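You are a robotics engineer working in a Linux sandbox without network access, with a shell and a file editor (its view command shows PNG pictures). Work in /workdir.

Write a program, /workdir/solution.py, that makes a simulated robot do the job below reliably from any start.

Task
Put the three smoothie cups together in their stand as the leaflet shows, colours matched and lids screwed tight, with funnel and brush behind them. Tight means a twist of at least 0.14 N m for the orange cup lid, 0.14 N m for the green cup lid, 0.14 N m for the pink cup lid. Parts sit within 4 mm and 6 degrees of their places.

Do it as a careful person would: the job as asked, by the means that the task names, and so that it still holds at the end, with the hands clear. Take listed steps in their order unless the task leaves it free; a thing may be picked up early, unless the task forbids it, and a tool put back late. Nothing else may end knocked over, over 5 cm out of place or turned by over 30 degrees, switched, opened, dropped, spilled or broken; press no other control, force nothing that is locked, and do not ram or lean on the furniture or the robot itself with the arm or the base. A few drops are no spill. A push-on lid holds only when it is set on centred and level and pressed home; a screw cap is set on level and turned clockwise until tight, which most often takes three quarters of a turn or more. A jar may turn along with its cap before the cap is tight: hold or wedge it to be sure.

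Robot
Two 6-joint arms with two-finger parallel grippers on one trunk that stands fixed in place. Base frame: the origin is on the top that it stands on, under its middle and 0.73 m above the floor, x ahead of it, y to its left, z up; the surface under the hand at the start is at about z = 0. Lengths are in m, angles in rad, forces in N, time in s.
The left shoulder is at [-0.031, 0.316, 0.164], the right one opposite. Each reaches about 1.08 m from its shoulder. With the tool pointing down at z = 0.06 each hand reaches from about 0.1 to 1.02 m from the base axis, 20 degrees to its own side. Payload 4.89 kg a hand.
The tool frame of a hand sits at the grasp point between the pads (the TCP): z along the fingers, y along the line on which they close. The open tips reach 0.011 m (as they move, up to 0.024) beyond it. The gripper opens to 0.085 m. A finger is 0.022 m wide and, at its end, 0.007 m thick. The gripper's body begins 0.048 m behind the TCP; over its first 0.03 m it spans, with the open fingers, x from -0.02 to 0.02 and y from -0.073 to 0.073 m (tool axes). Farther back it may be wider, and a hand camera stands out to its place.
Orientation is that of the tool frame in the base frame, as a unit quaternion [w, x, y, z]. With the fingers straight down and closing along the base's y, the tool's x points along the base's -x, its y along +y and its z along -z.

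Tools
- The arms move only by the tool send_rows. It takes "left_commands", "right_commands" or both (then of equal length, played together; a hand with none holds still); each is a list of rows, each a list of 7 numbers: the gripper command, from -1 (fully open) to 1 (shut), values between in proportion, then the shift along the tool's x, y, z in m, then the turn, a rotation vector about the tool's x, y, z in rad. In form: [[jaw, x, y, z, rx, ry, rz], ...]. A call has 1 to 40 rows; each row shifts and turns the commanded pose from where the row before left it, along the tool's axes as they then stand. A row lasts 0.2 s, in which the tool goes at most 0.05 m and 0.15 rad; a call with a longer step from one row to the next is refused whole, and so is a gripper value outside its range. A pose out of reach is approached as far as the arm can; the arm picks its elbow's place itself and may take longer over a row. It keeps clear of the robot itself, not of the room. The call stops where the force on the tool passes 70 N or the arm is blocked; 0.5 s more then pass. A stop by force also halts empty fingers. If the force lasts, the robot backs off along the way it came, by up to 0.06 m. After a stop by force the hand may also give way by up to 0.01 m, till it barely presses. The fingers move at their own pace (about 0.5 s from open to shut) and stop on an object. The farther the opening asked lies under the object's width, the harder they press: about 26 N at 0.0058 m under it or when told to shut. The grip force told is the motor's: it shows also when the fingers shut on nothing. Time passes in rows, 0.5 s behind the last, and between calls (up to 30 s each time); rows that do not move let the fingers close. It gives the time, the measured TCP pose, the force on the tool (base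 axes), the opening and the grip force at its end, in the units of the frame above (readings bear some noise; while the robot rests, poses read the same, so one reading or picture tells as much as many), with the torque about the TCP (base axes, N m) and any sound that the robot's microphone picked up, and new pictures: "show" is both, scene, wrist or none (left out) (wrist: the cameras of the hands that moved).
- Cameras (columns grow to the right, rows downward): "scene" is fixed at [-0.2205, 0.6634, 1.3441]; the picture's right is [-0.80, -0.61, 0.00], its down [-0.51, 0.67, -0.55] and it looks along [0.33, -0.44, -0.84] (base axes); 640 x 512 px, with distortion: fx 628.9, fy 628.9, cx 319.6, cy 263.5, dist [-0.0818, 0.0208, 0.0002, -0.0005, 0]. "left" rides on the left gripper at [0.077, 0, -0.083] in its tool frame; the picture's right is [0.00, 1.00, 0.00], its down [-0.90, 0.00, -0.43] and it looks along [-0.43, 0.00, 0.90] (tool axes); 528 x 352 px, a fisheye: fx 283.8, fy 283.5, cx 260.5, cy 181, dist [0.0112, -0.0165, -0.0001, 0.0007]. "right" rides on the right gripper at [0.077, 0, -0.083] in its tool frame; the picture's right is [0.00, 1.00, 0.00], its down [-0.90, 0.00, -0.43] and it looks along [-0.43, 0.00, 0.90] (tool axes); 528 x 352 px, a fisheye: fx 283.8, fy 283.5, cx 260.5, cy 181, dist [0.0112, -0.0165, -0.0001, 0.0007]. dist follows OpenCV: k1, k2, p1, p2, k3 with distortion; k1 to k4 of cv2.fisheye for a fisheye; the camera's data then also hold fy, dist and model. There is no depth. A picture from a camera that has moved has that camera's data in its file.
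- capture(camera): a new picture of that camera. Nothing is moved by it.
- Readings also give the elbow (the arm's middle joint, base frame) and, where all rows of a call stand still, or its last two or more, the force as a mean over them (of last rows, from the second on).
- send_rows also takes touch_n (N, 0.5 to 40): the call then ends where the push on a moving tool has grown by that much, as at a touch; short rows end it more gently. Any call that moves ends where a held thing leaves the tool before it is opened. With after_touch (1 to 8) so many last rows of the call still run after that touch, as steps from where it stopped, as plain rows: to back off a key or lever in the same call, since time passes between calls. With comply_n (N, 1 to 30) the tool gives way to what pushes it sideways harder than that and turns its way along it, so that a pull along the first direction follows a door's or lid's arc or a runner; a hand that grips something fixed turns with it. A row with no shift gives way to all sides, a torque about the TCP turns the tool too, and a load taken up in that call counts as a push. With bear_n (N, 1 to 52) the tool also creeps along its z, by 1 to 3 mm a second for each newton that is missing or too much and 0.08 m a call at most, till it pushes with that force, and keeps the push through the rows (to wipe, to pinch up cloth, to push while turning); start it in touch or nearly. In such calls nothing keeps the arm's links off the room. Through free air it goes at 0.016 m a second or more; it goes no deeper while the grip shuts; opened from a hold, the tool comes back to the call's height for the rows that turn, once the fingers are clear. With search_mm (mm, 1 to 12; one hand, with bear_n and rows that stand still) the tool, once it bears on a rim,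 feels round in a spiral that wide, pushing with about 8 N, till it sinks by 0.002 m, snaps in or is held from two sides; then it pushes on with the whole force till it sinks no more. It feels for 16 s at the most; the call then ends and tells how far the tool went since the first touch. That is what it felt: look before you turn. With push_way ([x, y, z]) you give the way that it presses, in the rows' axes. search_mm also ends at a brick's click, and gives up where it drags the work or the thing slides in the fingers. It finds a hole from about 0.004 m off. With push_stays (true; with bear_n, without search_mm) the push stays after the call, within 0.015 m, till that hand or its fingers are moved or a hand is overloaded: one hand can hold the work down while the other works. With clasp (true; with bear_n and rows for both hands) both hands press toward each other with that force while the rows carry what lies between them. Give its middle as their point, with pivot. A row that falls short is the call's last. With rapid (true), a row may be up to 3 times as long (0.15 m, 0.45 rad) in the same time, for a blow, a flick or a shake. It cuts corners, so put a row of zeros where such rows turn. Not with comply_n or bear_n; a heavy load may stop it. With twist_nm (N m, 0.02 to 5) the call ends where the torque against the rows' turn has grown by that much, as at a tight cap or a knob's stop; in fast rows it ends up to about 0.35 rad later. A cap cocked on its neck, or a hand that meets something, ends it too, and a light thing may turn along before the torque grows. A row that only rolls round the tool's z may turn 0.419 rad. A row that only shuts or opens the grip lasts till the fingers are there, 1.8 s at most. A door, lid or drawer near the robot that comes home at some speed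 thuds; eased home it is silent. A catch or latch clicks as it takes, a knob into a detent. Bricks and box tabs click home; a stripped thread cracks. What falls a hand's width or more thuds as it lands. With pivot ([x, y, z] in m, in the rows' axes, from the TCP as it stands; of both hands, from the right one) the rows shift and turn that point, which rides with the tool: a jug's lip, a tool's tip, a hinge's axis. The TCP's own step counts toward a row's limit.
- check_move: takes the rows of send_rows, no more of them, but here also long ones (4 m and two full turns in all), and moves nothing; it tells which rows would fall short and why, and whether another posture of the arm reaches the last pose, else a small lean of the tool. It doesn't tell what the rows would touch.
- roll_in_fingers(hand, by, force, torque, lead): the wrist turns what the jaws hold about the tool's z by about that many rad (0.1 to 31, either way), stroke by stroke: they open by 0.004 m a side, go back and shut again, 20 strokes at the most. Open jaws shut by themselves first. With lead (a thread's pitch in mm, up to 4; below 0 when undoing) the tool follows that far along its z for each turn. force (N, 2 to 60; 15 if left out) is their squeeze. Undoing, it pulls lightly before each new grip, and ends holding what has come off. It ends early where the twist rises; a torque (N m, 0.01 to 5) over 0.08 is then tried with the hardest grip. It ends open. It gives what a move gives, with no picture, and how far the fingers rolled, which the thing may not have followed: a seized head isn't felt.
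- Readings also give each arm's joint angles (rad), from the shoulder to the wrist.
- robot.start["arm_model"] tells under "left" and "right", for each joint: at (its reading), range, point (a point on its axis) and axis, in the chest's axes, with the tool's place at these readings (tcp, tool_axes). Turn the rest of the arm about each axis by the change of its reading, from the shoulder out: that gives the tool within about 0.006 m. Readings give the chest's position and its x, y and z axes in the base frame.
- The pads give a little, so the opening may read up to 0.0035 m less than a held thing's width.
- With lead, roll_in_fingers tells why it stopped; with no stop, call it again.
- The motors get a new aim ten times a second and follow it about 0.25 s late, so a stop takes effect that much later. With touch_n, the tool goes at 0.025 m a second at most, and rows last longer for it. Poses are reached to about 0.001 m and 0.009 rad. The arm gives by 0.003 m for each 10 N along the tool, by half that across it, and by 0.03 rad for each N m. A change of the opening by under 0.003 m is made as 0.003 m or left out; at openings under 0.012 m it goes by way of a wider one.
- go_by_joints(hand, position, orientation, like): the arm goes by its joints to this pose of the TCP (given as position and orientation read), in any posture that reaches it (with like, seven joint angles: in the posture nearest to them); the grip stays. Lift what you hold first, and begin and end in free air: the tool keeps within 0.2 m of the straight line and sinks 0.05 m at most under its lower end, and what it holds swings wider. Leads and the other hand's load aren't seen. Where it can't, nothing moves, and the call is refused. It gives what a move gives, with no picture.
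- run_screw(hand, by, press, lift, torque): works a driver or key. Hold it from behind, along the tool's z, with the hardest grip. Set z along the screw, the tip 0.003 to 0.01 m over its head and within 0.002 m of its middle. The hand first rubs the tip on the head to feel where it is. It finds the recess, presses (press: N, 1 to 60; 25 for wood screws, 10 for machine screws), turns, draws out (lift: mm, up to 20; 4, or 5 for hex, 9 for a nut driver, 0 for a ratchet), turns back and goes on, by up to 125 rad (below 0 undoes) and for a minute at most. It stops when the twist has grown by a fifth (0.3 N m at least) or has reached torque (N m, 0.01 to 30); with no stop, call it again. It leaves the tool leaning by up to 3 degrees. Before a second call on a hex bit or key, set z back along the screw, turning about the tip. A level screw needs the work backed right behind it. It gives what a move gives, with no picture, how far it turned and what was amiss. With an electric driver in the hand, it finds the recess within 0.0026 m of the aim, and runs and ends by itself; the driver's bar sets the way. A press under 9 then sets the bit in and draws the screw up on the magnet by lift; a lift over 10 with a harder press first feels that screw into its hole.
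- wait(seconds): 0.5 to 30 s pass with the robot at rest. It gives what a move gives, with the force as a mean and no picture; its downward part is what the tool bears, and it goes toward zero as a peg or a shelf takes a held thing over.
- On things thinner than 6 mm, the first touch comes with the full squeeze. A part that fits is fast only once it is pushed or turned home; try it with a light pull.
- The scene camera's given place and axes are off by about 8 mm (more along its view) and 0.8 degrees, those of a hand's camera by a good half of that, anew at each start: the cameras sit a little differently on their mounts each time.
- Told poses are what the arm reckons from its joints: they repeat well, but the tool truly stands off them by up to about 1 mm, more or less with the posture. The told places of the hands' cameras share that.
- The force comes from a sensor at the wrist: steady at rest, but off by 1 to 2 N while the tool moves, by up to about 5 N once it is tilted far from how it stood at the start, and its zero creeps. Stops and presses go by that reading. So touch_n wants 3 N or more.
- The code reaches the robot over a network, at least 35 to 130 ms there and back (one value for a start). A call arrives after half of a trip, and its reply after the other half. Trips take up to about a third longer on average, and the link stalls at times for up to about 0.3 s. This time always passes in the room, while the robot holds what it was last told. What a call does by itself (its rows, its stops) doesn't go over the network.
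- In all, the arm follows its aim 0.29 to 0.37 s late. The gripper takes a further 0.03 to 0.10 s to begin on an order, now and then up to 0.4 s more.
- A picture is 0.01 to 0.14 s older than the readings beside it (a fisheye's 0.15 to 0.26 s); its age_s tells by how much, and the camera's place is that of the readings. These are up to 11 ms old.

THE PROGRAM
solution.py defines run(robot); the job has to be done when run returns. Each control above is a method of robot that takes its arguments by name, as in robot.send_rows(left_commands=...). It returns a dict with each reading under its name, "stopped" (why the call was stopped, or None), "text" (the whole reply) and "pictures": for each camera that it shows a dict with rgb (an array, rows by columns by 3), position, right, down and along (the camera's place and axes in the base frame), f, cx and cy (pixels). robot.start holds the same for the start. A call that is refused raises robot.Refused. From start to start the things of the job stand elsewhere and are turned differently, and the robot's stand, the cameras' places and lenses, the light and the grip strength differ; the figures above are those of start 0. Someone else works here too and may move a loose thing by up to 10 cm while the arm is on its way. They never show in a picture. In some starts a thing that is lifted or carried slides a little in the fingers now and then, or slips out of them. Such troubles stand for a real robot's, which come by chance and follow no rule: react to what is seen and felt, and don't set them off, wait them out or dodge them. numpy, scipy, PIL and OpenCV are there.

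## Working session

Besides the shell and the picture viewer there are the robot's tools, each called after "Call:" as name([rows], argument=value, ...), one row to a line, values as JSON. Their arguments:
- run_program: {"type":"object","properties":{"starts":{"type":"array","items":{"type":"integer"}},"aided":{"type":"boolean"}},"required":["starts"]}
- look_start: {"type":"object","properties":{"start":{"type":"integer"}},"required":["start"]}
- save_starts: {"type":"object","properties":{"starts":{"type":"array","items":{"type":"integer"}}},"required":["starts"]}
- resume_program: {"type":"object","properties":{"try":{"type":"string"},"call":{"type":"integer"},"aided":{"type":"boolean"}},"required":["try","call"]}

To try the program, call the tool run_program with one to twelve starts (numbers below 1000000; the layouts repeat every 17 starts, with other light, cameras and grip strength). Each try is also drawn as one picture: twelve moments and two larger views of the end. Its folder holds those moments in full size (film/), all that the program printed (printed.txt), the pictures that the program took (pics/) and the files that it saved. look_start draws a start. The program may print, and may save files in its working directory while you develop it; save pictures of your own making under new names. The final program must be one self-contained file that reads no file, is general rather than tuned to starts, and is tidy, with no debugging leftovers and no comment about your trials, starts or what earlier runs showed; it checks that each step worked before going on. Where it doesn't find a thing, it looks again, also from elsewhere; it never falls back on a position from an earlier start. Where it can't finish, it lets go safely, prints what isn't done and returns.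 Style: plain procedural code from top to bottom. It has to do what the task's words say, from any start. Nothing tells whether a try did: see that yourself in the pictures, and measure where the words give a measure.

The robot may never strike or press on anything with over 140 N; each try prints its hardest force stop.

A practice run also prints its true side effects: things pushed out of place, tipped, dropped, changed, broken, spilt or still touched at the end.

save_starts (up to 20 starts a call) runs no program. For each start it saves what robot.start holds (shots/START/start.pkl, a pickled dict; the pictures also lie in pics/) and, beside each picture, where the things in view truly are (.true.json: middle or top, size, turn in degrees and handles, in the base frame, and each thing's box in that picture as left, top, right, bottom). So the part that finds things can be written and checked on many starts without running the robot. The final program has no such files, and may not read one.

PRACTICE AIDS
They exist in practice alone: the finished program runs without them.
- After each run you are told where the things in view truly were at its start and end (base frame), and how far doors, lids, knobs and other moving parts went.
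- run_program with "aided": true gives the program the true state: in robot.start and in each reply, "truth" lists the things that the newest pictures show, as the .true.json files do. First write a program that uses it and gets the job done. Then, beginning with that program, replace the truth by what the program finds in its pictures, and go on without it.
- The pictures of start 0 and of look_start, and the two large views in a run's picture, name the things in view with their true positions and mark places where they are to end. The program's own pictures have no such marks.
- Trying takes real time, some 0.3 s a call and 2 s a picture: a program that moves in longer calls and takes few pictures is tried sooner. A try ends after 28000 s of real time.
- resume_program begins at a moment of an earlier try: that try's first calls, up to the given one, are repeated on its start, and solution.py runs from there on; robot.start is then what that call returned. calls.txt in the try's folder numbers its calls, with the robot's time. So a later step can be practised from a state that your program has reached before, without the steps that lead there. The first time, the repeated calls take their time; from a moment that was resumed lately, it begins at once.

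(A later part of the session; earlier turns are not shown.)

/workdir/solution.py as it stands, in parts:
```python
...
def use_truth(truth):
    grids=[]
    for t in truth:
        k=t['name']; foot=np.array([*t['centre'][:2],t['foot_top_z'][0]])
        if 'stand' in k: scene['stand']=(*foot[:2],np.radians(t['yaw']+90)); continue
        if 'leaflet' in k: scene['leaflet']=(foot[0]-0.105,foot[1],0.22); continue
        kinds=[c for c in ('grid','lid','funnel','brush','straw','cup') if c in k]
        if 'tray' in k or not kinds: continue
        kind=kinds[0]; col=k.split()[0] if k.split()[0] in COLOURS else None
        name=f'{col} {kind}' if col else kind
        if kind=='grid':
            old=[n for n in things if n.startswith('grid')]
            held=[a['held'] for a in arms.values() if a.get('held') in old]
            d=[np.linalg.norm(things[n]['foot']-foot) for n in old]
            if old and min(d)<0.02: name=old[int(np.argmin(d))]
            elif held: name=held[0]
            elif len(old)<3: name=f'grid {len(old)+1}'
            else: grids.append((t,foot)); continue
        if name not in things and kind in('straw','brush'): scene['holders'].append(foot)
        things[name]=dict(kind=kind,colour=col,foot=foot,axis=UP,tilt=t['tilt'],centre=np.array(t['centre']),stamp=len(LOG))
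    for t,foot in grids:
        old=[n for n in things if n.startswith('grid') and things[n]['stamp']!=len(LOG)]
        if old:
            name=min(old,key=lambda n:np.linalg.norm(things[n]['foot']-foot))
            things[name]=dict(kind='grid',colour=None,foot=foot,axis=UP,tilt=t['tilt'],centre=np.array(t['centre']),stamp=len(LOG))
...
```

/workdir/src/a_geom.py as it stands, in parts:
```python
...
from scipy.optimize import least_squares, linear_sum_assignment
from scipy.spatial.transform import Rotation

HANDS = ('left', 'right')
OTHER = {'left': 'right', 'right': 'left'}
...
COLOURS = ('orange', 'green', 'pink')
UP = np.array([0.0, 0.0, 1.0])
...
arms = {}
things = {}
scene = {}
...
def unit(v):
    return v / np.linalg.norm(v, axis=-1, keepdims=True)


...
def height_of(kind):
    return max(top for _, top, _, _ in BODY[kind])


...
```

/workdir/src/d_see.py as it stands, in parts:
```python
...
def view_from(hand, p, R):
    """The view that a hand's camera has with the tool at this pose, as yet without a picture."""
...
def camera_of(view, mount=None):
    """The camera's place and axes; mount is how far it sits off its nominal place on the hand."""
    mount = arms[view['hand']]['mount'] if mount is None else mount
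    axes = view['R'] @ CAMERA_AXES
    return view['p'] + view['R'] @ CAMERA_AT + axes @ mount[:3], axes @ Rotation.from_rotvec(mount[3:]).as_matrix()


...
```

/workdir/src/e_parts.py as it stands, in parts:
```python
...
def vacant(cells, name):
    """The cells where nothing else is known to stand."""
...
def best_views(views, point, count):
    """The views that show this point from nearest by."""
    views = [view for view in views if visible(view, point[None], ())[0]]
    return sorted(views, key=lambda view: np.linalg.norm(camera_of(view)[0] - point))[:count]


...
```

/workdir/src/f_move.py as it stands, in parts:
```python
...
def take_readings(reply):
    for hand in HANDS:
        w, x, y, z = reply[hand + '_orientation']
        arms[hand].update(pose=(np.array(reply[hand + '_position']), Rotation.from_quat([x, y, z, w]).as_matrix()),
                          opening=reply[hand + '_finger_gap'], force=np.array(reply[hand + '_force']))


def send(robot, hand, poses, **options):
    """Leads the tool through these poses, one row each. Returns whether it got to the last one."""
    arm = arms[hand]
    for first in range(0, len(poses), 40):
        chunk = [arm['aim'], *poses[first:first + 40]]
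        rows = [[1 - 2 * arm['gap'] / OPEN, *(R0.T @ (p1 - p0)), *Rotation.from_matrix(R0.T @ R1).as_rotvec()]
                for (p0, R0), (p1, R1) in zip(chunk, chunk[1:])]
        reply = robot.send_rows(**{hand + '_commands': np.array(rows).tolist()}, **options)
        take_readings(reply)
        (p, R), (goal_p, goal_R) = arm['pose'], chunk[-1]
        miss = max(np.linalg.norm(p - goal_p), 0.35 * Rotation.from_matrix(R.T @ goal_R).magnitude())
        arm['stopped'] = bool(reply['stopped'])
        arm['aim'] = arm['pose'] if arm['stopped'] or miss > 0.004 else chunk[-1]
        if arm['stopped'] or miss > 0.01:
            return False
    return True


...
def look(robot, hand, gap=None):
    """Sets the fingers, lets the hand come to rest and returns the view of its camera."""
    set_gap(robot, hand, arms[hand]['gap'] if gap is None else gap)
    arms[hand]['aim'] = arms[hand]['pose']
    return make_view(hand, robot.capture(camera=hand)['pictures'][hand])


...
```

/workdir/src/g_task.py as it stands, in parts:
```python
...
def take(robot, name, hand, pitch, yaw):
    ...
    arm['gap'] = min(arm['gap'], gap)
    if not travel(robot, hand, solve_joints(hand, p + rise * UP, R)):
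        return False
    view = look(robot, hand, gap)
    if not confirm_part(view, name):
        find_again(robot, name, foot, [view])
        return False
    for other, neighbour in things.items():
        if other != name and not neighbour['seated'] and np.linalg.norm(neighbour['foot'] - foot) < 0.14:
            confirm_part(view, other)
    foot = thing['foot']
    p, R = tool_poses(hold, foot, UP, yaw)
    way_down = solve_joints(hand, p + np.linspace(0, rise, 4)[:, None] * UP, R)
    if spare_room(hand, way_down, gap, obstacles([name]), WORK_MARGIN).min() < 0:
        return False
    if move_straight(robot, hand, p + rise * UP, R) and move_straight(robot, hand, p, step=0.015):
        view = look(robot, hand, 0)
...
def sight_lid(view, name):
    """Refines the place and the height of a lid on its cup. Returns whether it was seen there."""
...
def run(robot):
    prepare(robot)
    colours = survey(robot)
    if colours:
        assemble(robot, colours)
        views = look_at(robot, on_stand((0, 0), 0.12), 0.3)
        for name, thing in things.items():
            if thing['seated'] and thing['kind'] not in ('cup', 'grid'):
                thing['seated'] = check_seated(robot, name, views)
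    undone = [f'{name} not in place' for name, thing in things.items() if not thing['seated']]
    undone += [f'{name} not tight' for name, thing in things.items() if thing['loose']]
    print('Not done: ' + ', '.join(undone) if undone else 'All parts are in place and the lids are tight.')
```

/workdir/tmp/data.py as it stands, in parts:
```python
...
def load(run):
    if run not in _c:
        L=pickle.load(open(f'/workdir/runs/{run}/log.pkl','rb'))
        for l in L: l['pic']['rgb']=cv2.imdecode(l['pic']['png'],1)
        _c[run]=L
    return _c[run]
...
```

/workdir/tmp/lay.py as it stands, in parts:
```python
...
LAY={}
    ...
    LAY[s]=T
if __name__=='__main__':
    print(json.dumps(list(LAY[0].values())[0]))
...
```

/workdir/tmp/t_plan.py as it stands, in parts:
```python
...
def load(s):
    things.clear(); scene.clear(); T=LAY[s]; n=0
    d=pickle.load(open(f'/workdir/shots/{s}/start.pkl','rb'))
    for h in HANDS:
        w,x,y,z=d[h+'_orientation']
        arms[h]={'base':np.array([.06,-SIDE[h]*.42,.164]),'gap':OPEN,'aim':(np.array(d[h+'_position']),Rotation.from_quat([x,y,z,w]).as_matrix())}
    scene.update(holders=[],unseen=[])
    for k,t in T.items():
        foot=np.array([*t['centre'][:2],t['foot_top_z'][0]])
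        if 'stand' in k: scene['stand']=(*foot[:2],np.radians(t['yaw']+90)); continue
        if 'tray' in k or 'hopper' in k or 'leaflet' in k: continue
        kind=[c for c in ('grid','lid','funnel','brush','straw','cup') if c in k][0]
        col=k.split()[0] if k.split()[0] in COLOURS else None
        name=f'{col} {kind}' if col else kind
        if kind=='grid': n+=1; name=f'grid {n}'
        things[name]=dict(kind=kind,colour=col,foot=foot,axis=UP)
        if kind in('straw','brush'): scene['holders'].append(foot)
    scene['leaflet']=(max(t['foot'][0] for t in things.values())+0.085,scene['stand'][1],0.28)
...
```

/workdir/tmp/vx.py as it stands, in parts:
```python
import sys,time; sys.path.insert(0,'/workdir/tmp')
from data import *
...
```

```bash
cd /workdir && python - <<'E'
s=open('src/f_move.py').read()
s=s.replace("""    arms[hand]['aim'] = arms[hand]['pose']
    return make_view(hand, robot.capture(camera=hand)['pictures'][hand])""","""    view = make_view(hand, robot.capture(camera=hand)['pictures'][hand])
    arms[hand]['aim'] = view['p'], view['R']
    return view""")
open('src/f_move.py','w').write(s)
s=open('src/g_task.py').read()
s=s.replace("""        if other != name and not neighbour['seated'] and np.linalg.norm(neighbour['foot'] - foot) < 0.14:""","""        if neighbour['foot'] is not None and not neighbour['seated'] and 0.02 < np.linalg.norm(neighbour['foot'] - foot) < 0.14:""")
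open('src/g_task.py','w').write(s)
E
cat > tmp/trace.py <<'E'


# ================= development tracing
import pickle, time, copy, traceback, sys
LOG, LINES, STACK, EVENTS, TRUTH = [], [], [], [], {}
def _f(x):
    if isinstance(x, dict): return 'view%s' % x.get('n', '') if 'balls' in x else 'dict'
    if isinstance(x, (list, tuple)): return '(' + ','.join(_f(i) for i in list(x)[:7]) + ')'
    if isinstance(x, np.ndarray): return '[' + ' '.join('%.4f' % v for v in x) + ']' if x.ndim == 1 and len(x) < 8 else 'M'
    if isinstance(x, (float, np.floating)): return '%.3f' % x
    return str(x) if isinstance(x, (str, int, bool, np.bool_, type(None))) else ''
def _say(text): LINES.append('  ' * len(STACK) + text)
def _wrap(name, enter=False):
    f = globals()[name]
    def g(*a, **k):
        args = ' '.join(_f(x) for x in a).strip(); t0 = time.process_time()
        if enter: _say('%s %s' % (name, args))
        STACK.append(name + ''.join(' ' + x for x in a if isinstance(x, str) and x not in HANDS))
        try: r = f(*a, **k)
        finally: STACK.pop()
        _say('%s %s -> %s  %.1fs' % (name, '' if enter else args, _f(r), time.process_time() - t0))
        if name == 'find_again' and not any(s.startswith('free_grids') for s in STACK): EVENTS.append('again:%s:%s' % (a[1], r))
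        if name == 'free_grids' and time.process_time() - t0 > 8: EVENTS.append('staged?')
        if name in ('take', 'lower', 'put_in_seat', 'move_part', 'screw_lid', 'check_seated', 'refit_stand', 'refit_seated', 'sight_lid', 'view_seat', 'travel') and (r is None or not r):
            EVENTS.append('%s@%s' % (name, STACK[-1] if STACK else ''))
        if name == 'carried_hold' and np.linalg.norm(r[0] - a[2][0]) > 0.002: EVENTS.append('slid:%s:%s' % (a[1], ((r[0] - a[2][0]) * 1000).round().astype(int).tolist()))
        return r
    globals()[name] = g
for _n in ('survey', 'look_for', 'look_at', 'find_again', 'take', 'view_seat', 'lower', 'put_in_seat', 'set_down', 'move_part', 'check_seated', 'free_grids', 'screw_lid', 'travel'): _wrap(_n, True)
for _n in ('calibrate', 'find_part', 'fit_holder', 'fit_held', 'carried_hold', 'refit_stand', 'refit_seated', 'sight_lid', 'plan_transfer', 'ring_colours', 'twist'): _wrap(_n)
_fit_pose = fit_pose
def fit_pose(views, kind, origin, *a, **k):
    r = _fit_pose(views, kind, origin, *a, **k)
    if STACK and STACK[-1].split()[0] in ('refit_stand', 'refit_seated', 'sight_lid', 'fit_holder'): _say('fit %s share %.2f moved %s' % (kind, r[2], ((r[0] - origin) * 1000).round(1)))
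    return r
_make_view = make_view
def make_view(hand, picture):
    v = _make_view(hand, picture); v['n'] = len(LOG)
    d = {k: x for k, x in picture.items() if k != 'rgb'}; d['png'] = cv2.imencode('.png', picture['rgb'])[1]
    LOG.append(dict(hand=hand, tag='/'.join(STACK), pic=d, pose=arms[hand]['pose'], aim=arms[hand]['aim'], opening=arms[hand]['opening'], truth=TRUTH.get('now'),
        other=arms[OTHER[hand]]['pose'], things=copy.deepcopy(things), load=arms[hand]['load'], scene=copy.deepcopy(scene), mounts=[arms[h]['mount'] for h in HANDS]))
    _say('VIEW %d' % v['n']); return v
class _Robot:
    def __init__(S, r): S.r, S.start, S.n, S.clock = r, r.start, 0, 0
    def capture(S, **k):
        S.n += 1; r = S.r.capture(**k); TRUTH['now'] = r.get('truth'); return r
    def send_rows(S, **k):
        S.n += 1; r = S.r.send_rows(**k); h = 'left' if 'left_commands' in k else 'right'; S.clock = r['clock']
        p, R = arms[h]['aim']
        for row in k[h + '_commands']: p, R = p + R @ row[1:4], R @ Rotation.from_rotvec(row[4:]).as_matrix()
        e = (np.array(r[h + '_position']) - p) * 1000; o = [x for x in k if 'commands' not in x]
        extra = [l for l in r['text'].split('\n') if 'sound' in l or 'heard' in l or 'search' in l]
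        _say('#%d t%.0f %s x%d %s at %s err %s F %s gap %.4f %s %s' % (S.n, r['clock'], h[0], len(k[h + '_commands']), ','.join(o), r[h + '_position'], e.round(1).tolist(), r[h + '_force'], r[h + '_finger_gap'], (r['stopped'] or '')[:90], ' '.join(extra)[:260]))
        top = STACK[-1].split()[0] if STACK else ''
        if 'search_mm' in k: EVENTS.append('rim:' + [s for s in STACK if s.startswith('move_part')][-1][10:])
        elif r['stopped'] and not o: EVENTS.append('STOP#%d:%s' % (S.n, r['stopped'][:30]))
        elif not o and np.linalg.norm(e) > 4 and top != 'screw_lid': EVENTS.append('miss#%d:%.0f' % (S.n, np.linalg.norm(e)))
        return r
_run = run
def run(robot):
    R = _Robot(robot)
    try: _run(R)
    except Exception: _say(traceback.format_exc()); EVENTS.append('CRASH ' + traceback.format_exc()[-400:])
    print('t %.0f calls %d views %d' % (R.clock, R.n, len(LOG)), ' | '.join(EVENTS)[:900])
    if not globals().get('FAKE'):
        pickle.dump(LOG, open('log.pkl', 'wb')); open('trace.txt', 'w').write('\n'.join(LINES))
E
cat > build.sh <<'E'
#!/bin/sh
cd /workdir
cat src/a_geom.py src/b_plan.py src/d_see.py src/e_parts.py src/f_move.py src/g_task.py > solution.py
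[ "$1" = dev ] && cat tmp/trace.py >> solution.py
wc -l solution.py
E
chmod +x build.sh
cat > tmp/fake.py <<'E'
import sys,time,pickle,io,contextlib; sys.path.insert(0,'/workdir/tmp')
import glob
src=''.join(open(f).read() for f in sorted(glob.glob('/workdir/src/?_*.py')))
from lay import LAY
import copy
STUB='''
FAKE=True
def foot_of(t): return np.array([*t['centre'][:2],t['foot_top_z'][0]])
def kind_of(t): return ([c for c in ('tray','stand','leaflet','hopper','grid','lid','funnel','brush','straw','cup') if c in t['name']])[0]
def make_view(hand,picture): return view_from(hand,*arms[hand]['pose'])
def calibrate(views):
    t=[t for t in WORLD if kind_of(t)=='stand'][0]; scene['stand']=np.array([*t['centre'][:2],np.radians(t['yaw']+90)]); return 0.8
def find_leaflet(views):
    t=[t for t in WORLD if kind_of(t)=='leaflet']
    scene['leaflet']=(t[0]['centre'][0]-0.105,t[0]['centre'][1],0.225) if t else (scene['stand'][0]+0.19,scene['stand'][1]-0.02,0.225)
def find_part(views,name,centre,radius):
    th=things[name]
    for t in WORLD:
        f=foot_of(t)
        if kind_of(t)==th['kind'] and (th['colour']=='white' or th['colour'] in t['name']) and np.linalg.norm((f-centre)[:2] if len(centre)>2 else f[:2]-centre)<radius and vacant(f[None],name)[0]:
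            top=f+height_of(th['kind'])*UP
            if any(unit(camera_of(v)[0]-f)[2]>0.8 for v in best_views(views,top,20)): return 0.5,f
            if radius<0.02 and best_views(views,top,20): return 0.5,f
    return 0,None
def fit_holder(views,name): return things[name]['foot']
def gripped_hold(view,name): return view['R'].T@(things[name]['foot']-view['p']),view['R'].T@UP
def carried_hold(views,kind,hold): return hold
def refit_stand(views): return True
def refit_seated(views,name): return True
def ring_colours(views): return list(COLOURS)
'''
def one(s,edit=None):
    G={}; exec(src,G); exec(STUB,G); np=G['np']; Rotation=G['Rotation']
    exec("def sight_lid(view,name):\n    things[name]['foot']=things[name]['foot']*[1,1,0]+[0,0,0.118]; return True",G)
    exec(open('/workdir/tmp/trace.py').read(),G)
    class Robot:
        def __init__(S):
            S.start=pickle.load(open(f'/workdir/shots/{s}/start.pkl','rb')); S.T=G['WORLD']=copy.deepcopy(list(LAY[s].values())); S.P={}; S.gap={}; S.held={}; S.rows=0; S.calls=0
            if edit: edit(S.T)
            for h in ('left','right'):
                w,x,y,z=S.start[h+'_orientation']; S.P[h]=(np.array(S.start[h+'_position']),Rotation.from_quat([x,y,z,w]).as_matrix()); S.gap[h]=0.085; S.held[h]=None
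        def reply(S,stop=None,pic=None):
            r={'stopped':stop,'text':'','clock':S.rows*0.2+S.calls*0.6,'pictures':{}}; S.calls+=1
            if pic: r['pictures'][pic]={'rgb':np.zeros((2,2,3),np.uint8)}
            for h in S.P:
                x,y,z,w=Rotation.from_matrix(S.P[h][1]).as_quat(); r.update({h+'_position':S.P[h][0].round(4).tolist(),h+'_orientation':[w,x,y,z],h+'_finger_gap':S.gap[h],h+'_force':[0,0,max(0,(S.held[h][3]-S.P[h][0][2])/0.0003) if S.held[h] and S.held[h][2] else 0]})
            return r
        def capture(S,camera): return S.reply(pic=camera)
        def send_rows(S,show=None,touch_n=None,twist_nm=None,**k):
            h='left' if 'left_commands' in k else 'right'; rows=k[h+'_commands']; assert 0<len(rows)<=40
            for r in rows[:1 if twist_nm else 40]:
                assert np.linalg.norm(r[1:4])<=0.05 and np.linalg.norm(r[4:])<=0.15,r
                p,R=S.P[h]; S.P[h]=(p+R@r[1:4],R@Rotation.from_rotvec(r[4:]).as_matrix()); S.rows+=1
            if touch_n: S.P[h]=(S.P[h][0]+[0,0,0.006],S.P[h][1])
            p,R=S.P[h]; g=0.085*(1-rows[-1][0])/2
            if g==0 and S.held[h] is None:
                t=min([t for t in S.T if G['kind_of'](t) in G['GRIP']],key=lambda t:np.linalg.norm(np.array([*t['centre'][:2],t['foot_top_z'][1]-(0.07 if 'brush' in t['name'] else 0)])-p))
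                kind=G['kind_of'](t)
                S.held[h]=(t,R.T@(np.array(t['centre'])-p),t['foot_top_z'][0]>0.1 and kind=='lid',p[2]); S.gap[h]=G['GRIP'][kind][0]
            if S.held[h] and not S.held[h][2]:
                t,c,_,_=S.held[h]; c=p+R@c; dz=c[2]-t['centre'][2]; t['centre']=list(c); t['foot_top_z']=[z+dz for z in t['foot_top_z']]
            if g>0: S.held[h]=None; S.gap[h]=g
            return S.reply('touch' if touch_n or twist_nm else None)
    robot=Robot(); out=io.StringIO(); t0=time.time()
    with contextlib.redirect_stdout(out): G['run'](robot)
    print(s,'%.0fs'%(time.time()-t0),'survey views',sum(l['tag'].startswith('survey') for l in G['LOG']),out.getvalue().replace('\n',' ').replace('All parts are in place and the lids are tight.','OK'),flush=True)
    return G['LINES']
if __name__=='__main__':
    for s in map(int,sys.argv[1:]):
        open(f'/workdir/tmp/fake{s}.txt','w').write('\n'.join(one(s)))
E
export OMP_NUM_THREADS=1; (timeout 570 python tmp/fake.py 0 2 4 6 8 10 12 14 16 > tmp/o1.txt 2>&1 &  timeout 570 python tmp/fake.py 1 3 5 7 9 11 13 15 > tmp/o2.txt 2>&1; wait); cat tmp/o1.txt tmp/o2.txt
```

```text
0 11s survey views 12 OK t 523 calls 358 views 87 view_seat@put_in_seat brush | view_seat@put_in_seat first grid 
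2 11s survey views 12 OK t 522 calls 357 views 87 view_seat@put_in_seat brush | view_seat@put_in_seat green straw 
4 10s survey views 19 OK t 549 calls 375 views 92 view_seat@put_in_seat brush | view_seat@put_in_seat first grid | view_seat@put_in_seat second grid | view_seat@put_in_seat third grid | travel@view_seat orange straw 
6 11s survey views 15 OK t 549 calls 370 views 90 view_seat@put_in_seat brush | view_seat@put_in_seat first grid 
8 11s survey views 12 OK t 529 calls 361 views 87 view_seat@put_in_seat brush | view_seat@put_in_seat second grid 
10 30s survey views 12 OK t 528 calls 364 views 88 view_seat@put_in_seat brush 
12 36s survey views 19 OK t 635 calls 444 views 113 view_seat@put_in_seat brush | view_seat@put_in_seat first grid | view_seat@put_in_seat second grid | travel@put_in_seat orange lid | travel@put_in_seat orange lid | travel@put_in_seat orange lid | put_in_seat@move_part orange lid | again:orange lid:True | travel@put_in_seat orange lid | travel@put_in_seat orange lid | travel@put_in_seat orange lid | put_in_seat@move_part orange lid | again:orange lid:True | travel@view_seat orange straw 
14 11s survey views 15 OK t 574 calls 396 views 96 view_seat@put_in_seat brush | view_seat@put_in_seat first grid | view_seat@put_in_seat second grid | view_seat@put_in_seat third grid | travel@view_seat orange straw 
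16 21s survey views 12 OK t 568 calls 389 views 96 view_seat@put_in_seat brush | view_seat@put_in_seat first grid | view_seat@put_in_seat third grid | travel@put_in_seat orange straw | travel@put_in_seat orange straw | travel@put_in_seat orange straw | put_in_seat@move_part orange straw | again:orange straw:True 
1 10s survey views 12 OK t 529 calls 361 views 88 view_seat@put_in_seat brush 
3 11s survey views 12 OK t 518 calls 354 views 86 view_seat@put_in_seat brush | view_seat@put_in_seat first grid | view_seat@put_in_seat green straw 
5 12s survey views 12 OK t 529 calls 357 views 86 view_seat@put_in_seat brush | view_seat@put_in_seat first grid | view_seat@put_in_seat third grid 
7 24s survey views 15 OK t 655 calls 469 views 119 view_seat@put_in_seat brush | view_seat@put_in_seat first grid | view_seat@put_in_seat second grid | travel@put_in_seat orange straw | travel@put_in_seat orange straw | travel@put_in_seat orange straw | put_in_seat@move_part orange straw | again:orange straw:True | travel@put_in_seat orange straw | travel@put_in_seat orange straw | travel@put_in_seat orange straw | put_in_seat@move_part orange straw | again:orange straw:True | travel@put_in_seat orange straw | travel@put_in_seat orange straw | travel@put_in_seat orange straw | put_in_seat@move_part orange straw | again:orange straw:True 
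9 28s survey views 14 OK t 626 calls 431 views 107 view_seat@put_in_seat brush | view_seat@put_in_seat first grid | view_seat@put_in_seat second grid | view_seat@put_in_seat third grid | travel@put_in_seat orange straw | travel@put_in_seat orange straw | travel@put_in_seat orange straw | put_in_seat@move_part orange straw | again:orange straw:True | travel@put_in_seat orange straw | travel@put_in_seat orange straw | travel@put_in_seat orange straw | put_in_seat@move_part orange straw | again:orange straw:True 
11 34s survey views 15 OK t 621 calls 432 views 108 view_seat@put_in_seat brush | view_seat@put_in_seat first grid | view_seat@put_in_seat second grid | view_seat@put_in_seat third grid | travel@put_in_seat orange lid | travel@put_in_seat orange lid | travel@put_in_seat orange lid | put_in_seat@move_part orange lid | again:orange lid:True | travel@put_in_seat orange lid | travel@put_in_seat orange lid | travel@put_in_seat orange lid | put_in_seat@move_part orange lid | again:orange lid:True 
13 11s survey views 12 OK t 525 calls 360 views 87 view_seat@put_in_seat brush | view_seat@put_in_seat first grid 
15 19s survey views 15 OK t 567 calls 395 views 98 view_seat@put_in_seat brush | view_seat@put_in_seat first grid | view_seat@put_in_seat second grid | view_seat@put_in_seat third grid | travel@put_in_seat orange lid | travel@put_in_seat orange lid | travel@put_in_seat orange lid | put_in_seat@move_part orange lid | again:orange lid:True | travel@view_seat orange straw 
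```

```bash
cd /workdir && ls src && grep -n -A28 "move_part orange lid" tmp/fake15.txt | head -60 | cut -c1-190; grep -n -B1 -A14 "put_in_seat orange straw" tmp/fake16.txt | head -40 | cut -c1-190
```

```text
a_geom.py
b_plan.py
d_see.py
e_parts.py
f_move.py
g_task.py
487:move_part orange lid
488-  plan_transfer orange lid [0.2683 0.2800 0.1230] 0.007 () -> ((right,0.000,0.262,1.047),M)  0.6s
489-  #199 t302 l x14  at [0.5247, 0.3546, 0.353] err [0.0, 0.0, -0.0] F [0, 0, 0] gap 0.0300  
490-  take orange lid right 0.000 0.262
491-    travel right [0.1616 -0.2965 2.5034 2.2069 1.5708 -0.1002]
492-      #200 t304 r x11  at [0.326, -0.241, 0.0955] err [0.0, 0.0, -0.1] F [0, 0, 0] gap 0.0235  
493-    travel  -> True  0.0s
494-    #201 t305 r x2  at [0.326, -0.241, 0.0955] err [0.0, 0.0, -0.1] F [0, 0, 0] gap 0.0650  
495-    VIEW 51
496-    find_part (view51) orange lid [0.3260 -0.2410 0.0050] 0.012 -> (0.500,[0.3260 -0.2410 0.0050])  0.0s
497-    find_part (view51) pink lid [0.3800 -0.1390 0.0050] 0.012 -> (0,None)  0.0s
498-    find_part (view51) green straw [0.2240 -0.1670 0.0050] 0.012 -> (0,None)  0.0s
499-    #203 t307 r x1  at [0.326, -0.241, 0.0956] err [0.0, 0.0, 0.0] F [0, 0, 0] gap 0.0650  
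500-    #204 t308 r x4  at [0.326, -0.241, 0.0466] err [0.0, 0.0, 0.0] F [0, 0, 0] gap 0.0650  
501-    #205 t309 r x2  at [0.326, -0.241, 0.0466] err [0.0, 0.0, 0.0] F [0, 0, 0] gap 0.0430  
502-    VIEW 52
503-    #207 t311 r x2  at [0.326, -0.241, 0.0766] err [0.0, 0.0, -0.0] F [0, 0, 0] gap 0.0430  
504-  take  -> True  0.0s
505-  put_in_seat orange lid right 1.047
506-    view_seat orange lid right 1.047
507-      travel right [1.1116 0.1824 1.6027 1.7851 1.5708 0.0644]
508-        #208 t316 r x23  at [0.1883, 0.1414, 0.2566] err [-0.0, -0.0, 0.0] F [0, 0, 0] gap 0.0430  
509-      travel  -> True  0.0s
510-      #209 t317 r x2  at [0.1883, 0.1414, 0.2566] err [-0.0, -0.0, 0.0] F [0, 0, 0] gap 0.0430  
511-      VIEW 53
512-      refit_stand (view53) -> True  0.0s
513-      refit_seated (view53) orange cup -> True  0.0s
514-    view_seat  -> view53  0.1s
515-    carried_hold (view53) lid ([-0.0000 -0.0000 0.0416],[0.0000 0.0000 -1.0000]) -> ([-0.0000 -0.0000 0.0416],[0.0000 0.0000 -1.0000])  0.0s
702-  take  -> True  0.0s
703:  put_in_seat orange straw right 1.047
704-    view_seat orange straw right 1.047
705-      travel right [1.2117 0.2442 1.2021 1.4462 1.5708 0.1645]
706-        #300 t447 l x11  at [0.3661, 0.2861, 0.3323] err [0.0, -0.0, -0.0] F [0, 0, 0] gap 0.0300  
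707-        #301 t450 r x12  at [0.1423, 0.1812, 0.383] err [-0.1, 0.0, 0.0] F [0, 0, 0] gap 0.0110  
708-      travel  -> True  0.6s
709-      #302 t451 r x2  at [0.1423, 0.1812, 0.383] err [-0.1, 0.0, 0.0] F [0, 0, 0] gap 0.0110  
710-      VIEW 72
711-      refit_stand (view72) -> True  0.0s
712-      refit_seated (view72) orange lid -> True  0.0s
713-    view_seat  -> view72  0.7s
714-    carried_hold (view72) straw ([0.0000 0.0000 0.1680],[-0.0000 -0.0000 -1.0000]) -> ([0.0000 0.0000 0.1680],[-0.0000 -0.0000 -1.0000])  0.0s
715-    travel right [1.1117 0.3237 1.1982 1.5219 1.5708 0.0645]
716-    travel  -> False  3.0s
717-    #304 t453 r x2  at [0.1423, 0.1812, 0.383] err [0.0, 0.0, 0.0] F [0, 0, 0] gap 0.0110  
--
785-  take  -> True  0.0s
786:  put_in_seat orange straw right 1.309
787-    view_seat orange straw right 1.309
788-      travel right [1.1875 0.1997 1.2572 1.4569 1.5708 -0.1215]
789-        #334 t487 r x12  at [0.1502, 0.1624, 0.383] err [0.0, 0.1, 0.0] F [0, 0, 0] gap 0.0110  
790-      travel  -> True  0.0s
791-      #335 t488 r x2  at [0.1502, 0.1624, 0.383] err [0.0, 0.1, 0.0] F [0, 0, 0] gap 0.0110  
792-      VIEW 82
793-      refit_stand (view82) -> True  0.0s
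794-      refit_seated (view82) orange lid -> True  0.0s
795-    view_seat  -> view82  0.0s
796-    carried_hold (view82) straw ([-0.0000 0.0000 0.1680],[0.0000 0.0000 -1.0000]) -> ([-0.0000 0.0000 0.1680],[0.0000 0.0000 -1.0000])  0.0s
797-    travel right [1.1116 0.3236 1.1983 1.5219 1.5708 -0.1974]
798-      #337 t490 r x3  at [0.2175, 0.2012, 0.344] err [-0.0, -0.0, 0.0] F [0, 0, 0] gap 0.0110  
799-    travel  -> True  0.0s
800-    #338 t491 r x2  at [0.2175, 0.2012, 0.344] err [-0.0, -0.0, 0.0] F [0, 0, 0] gap 0.0110  
```

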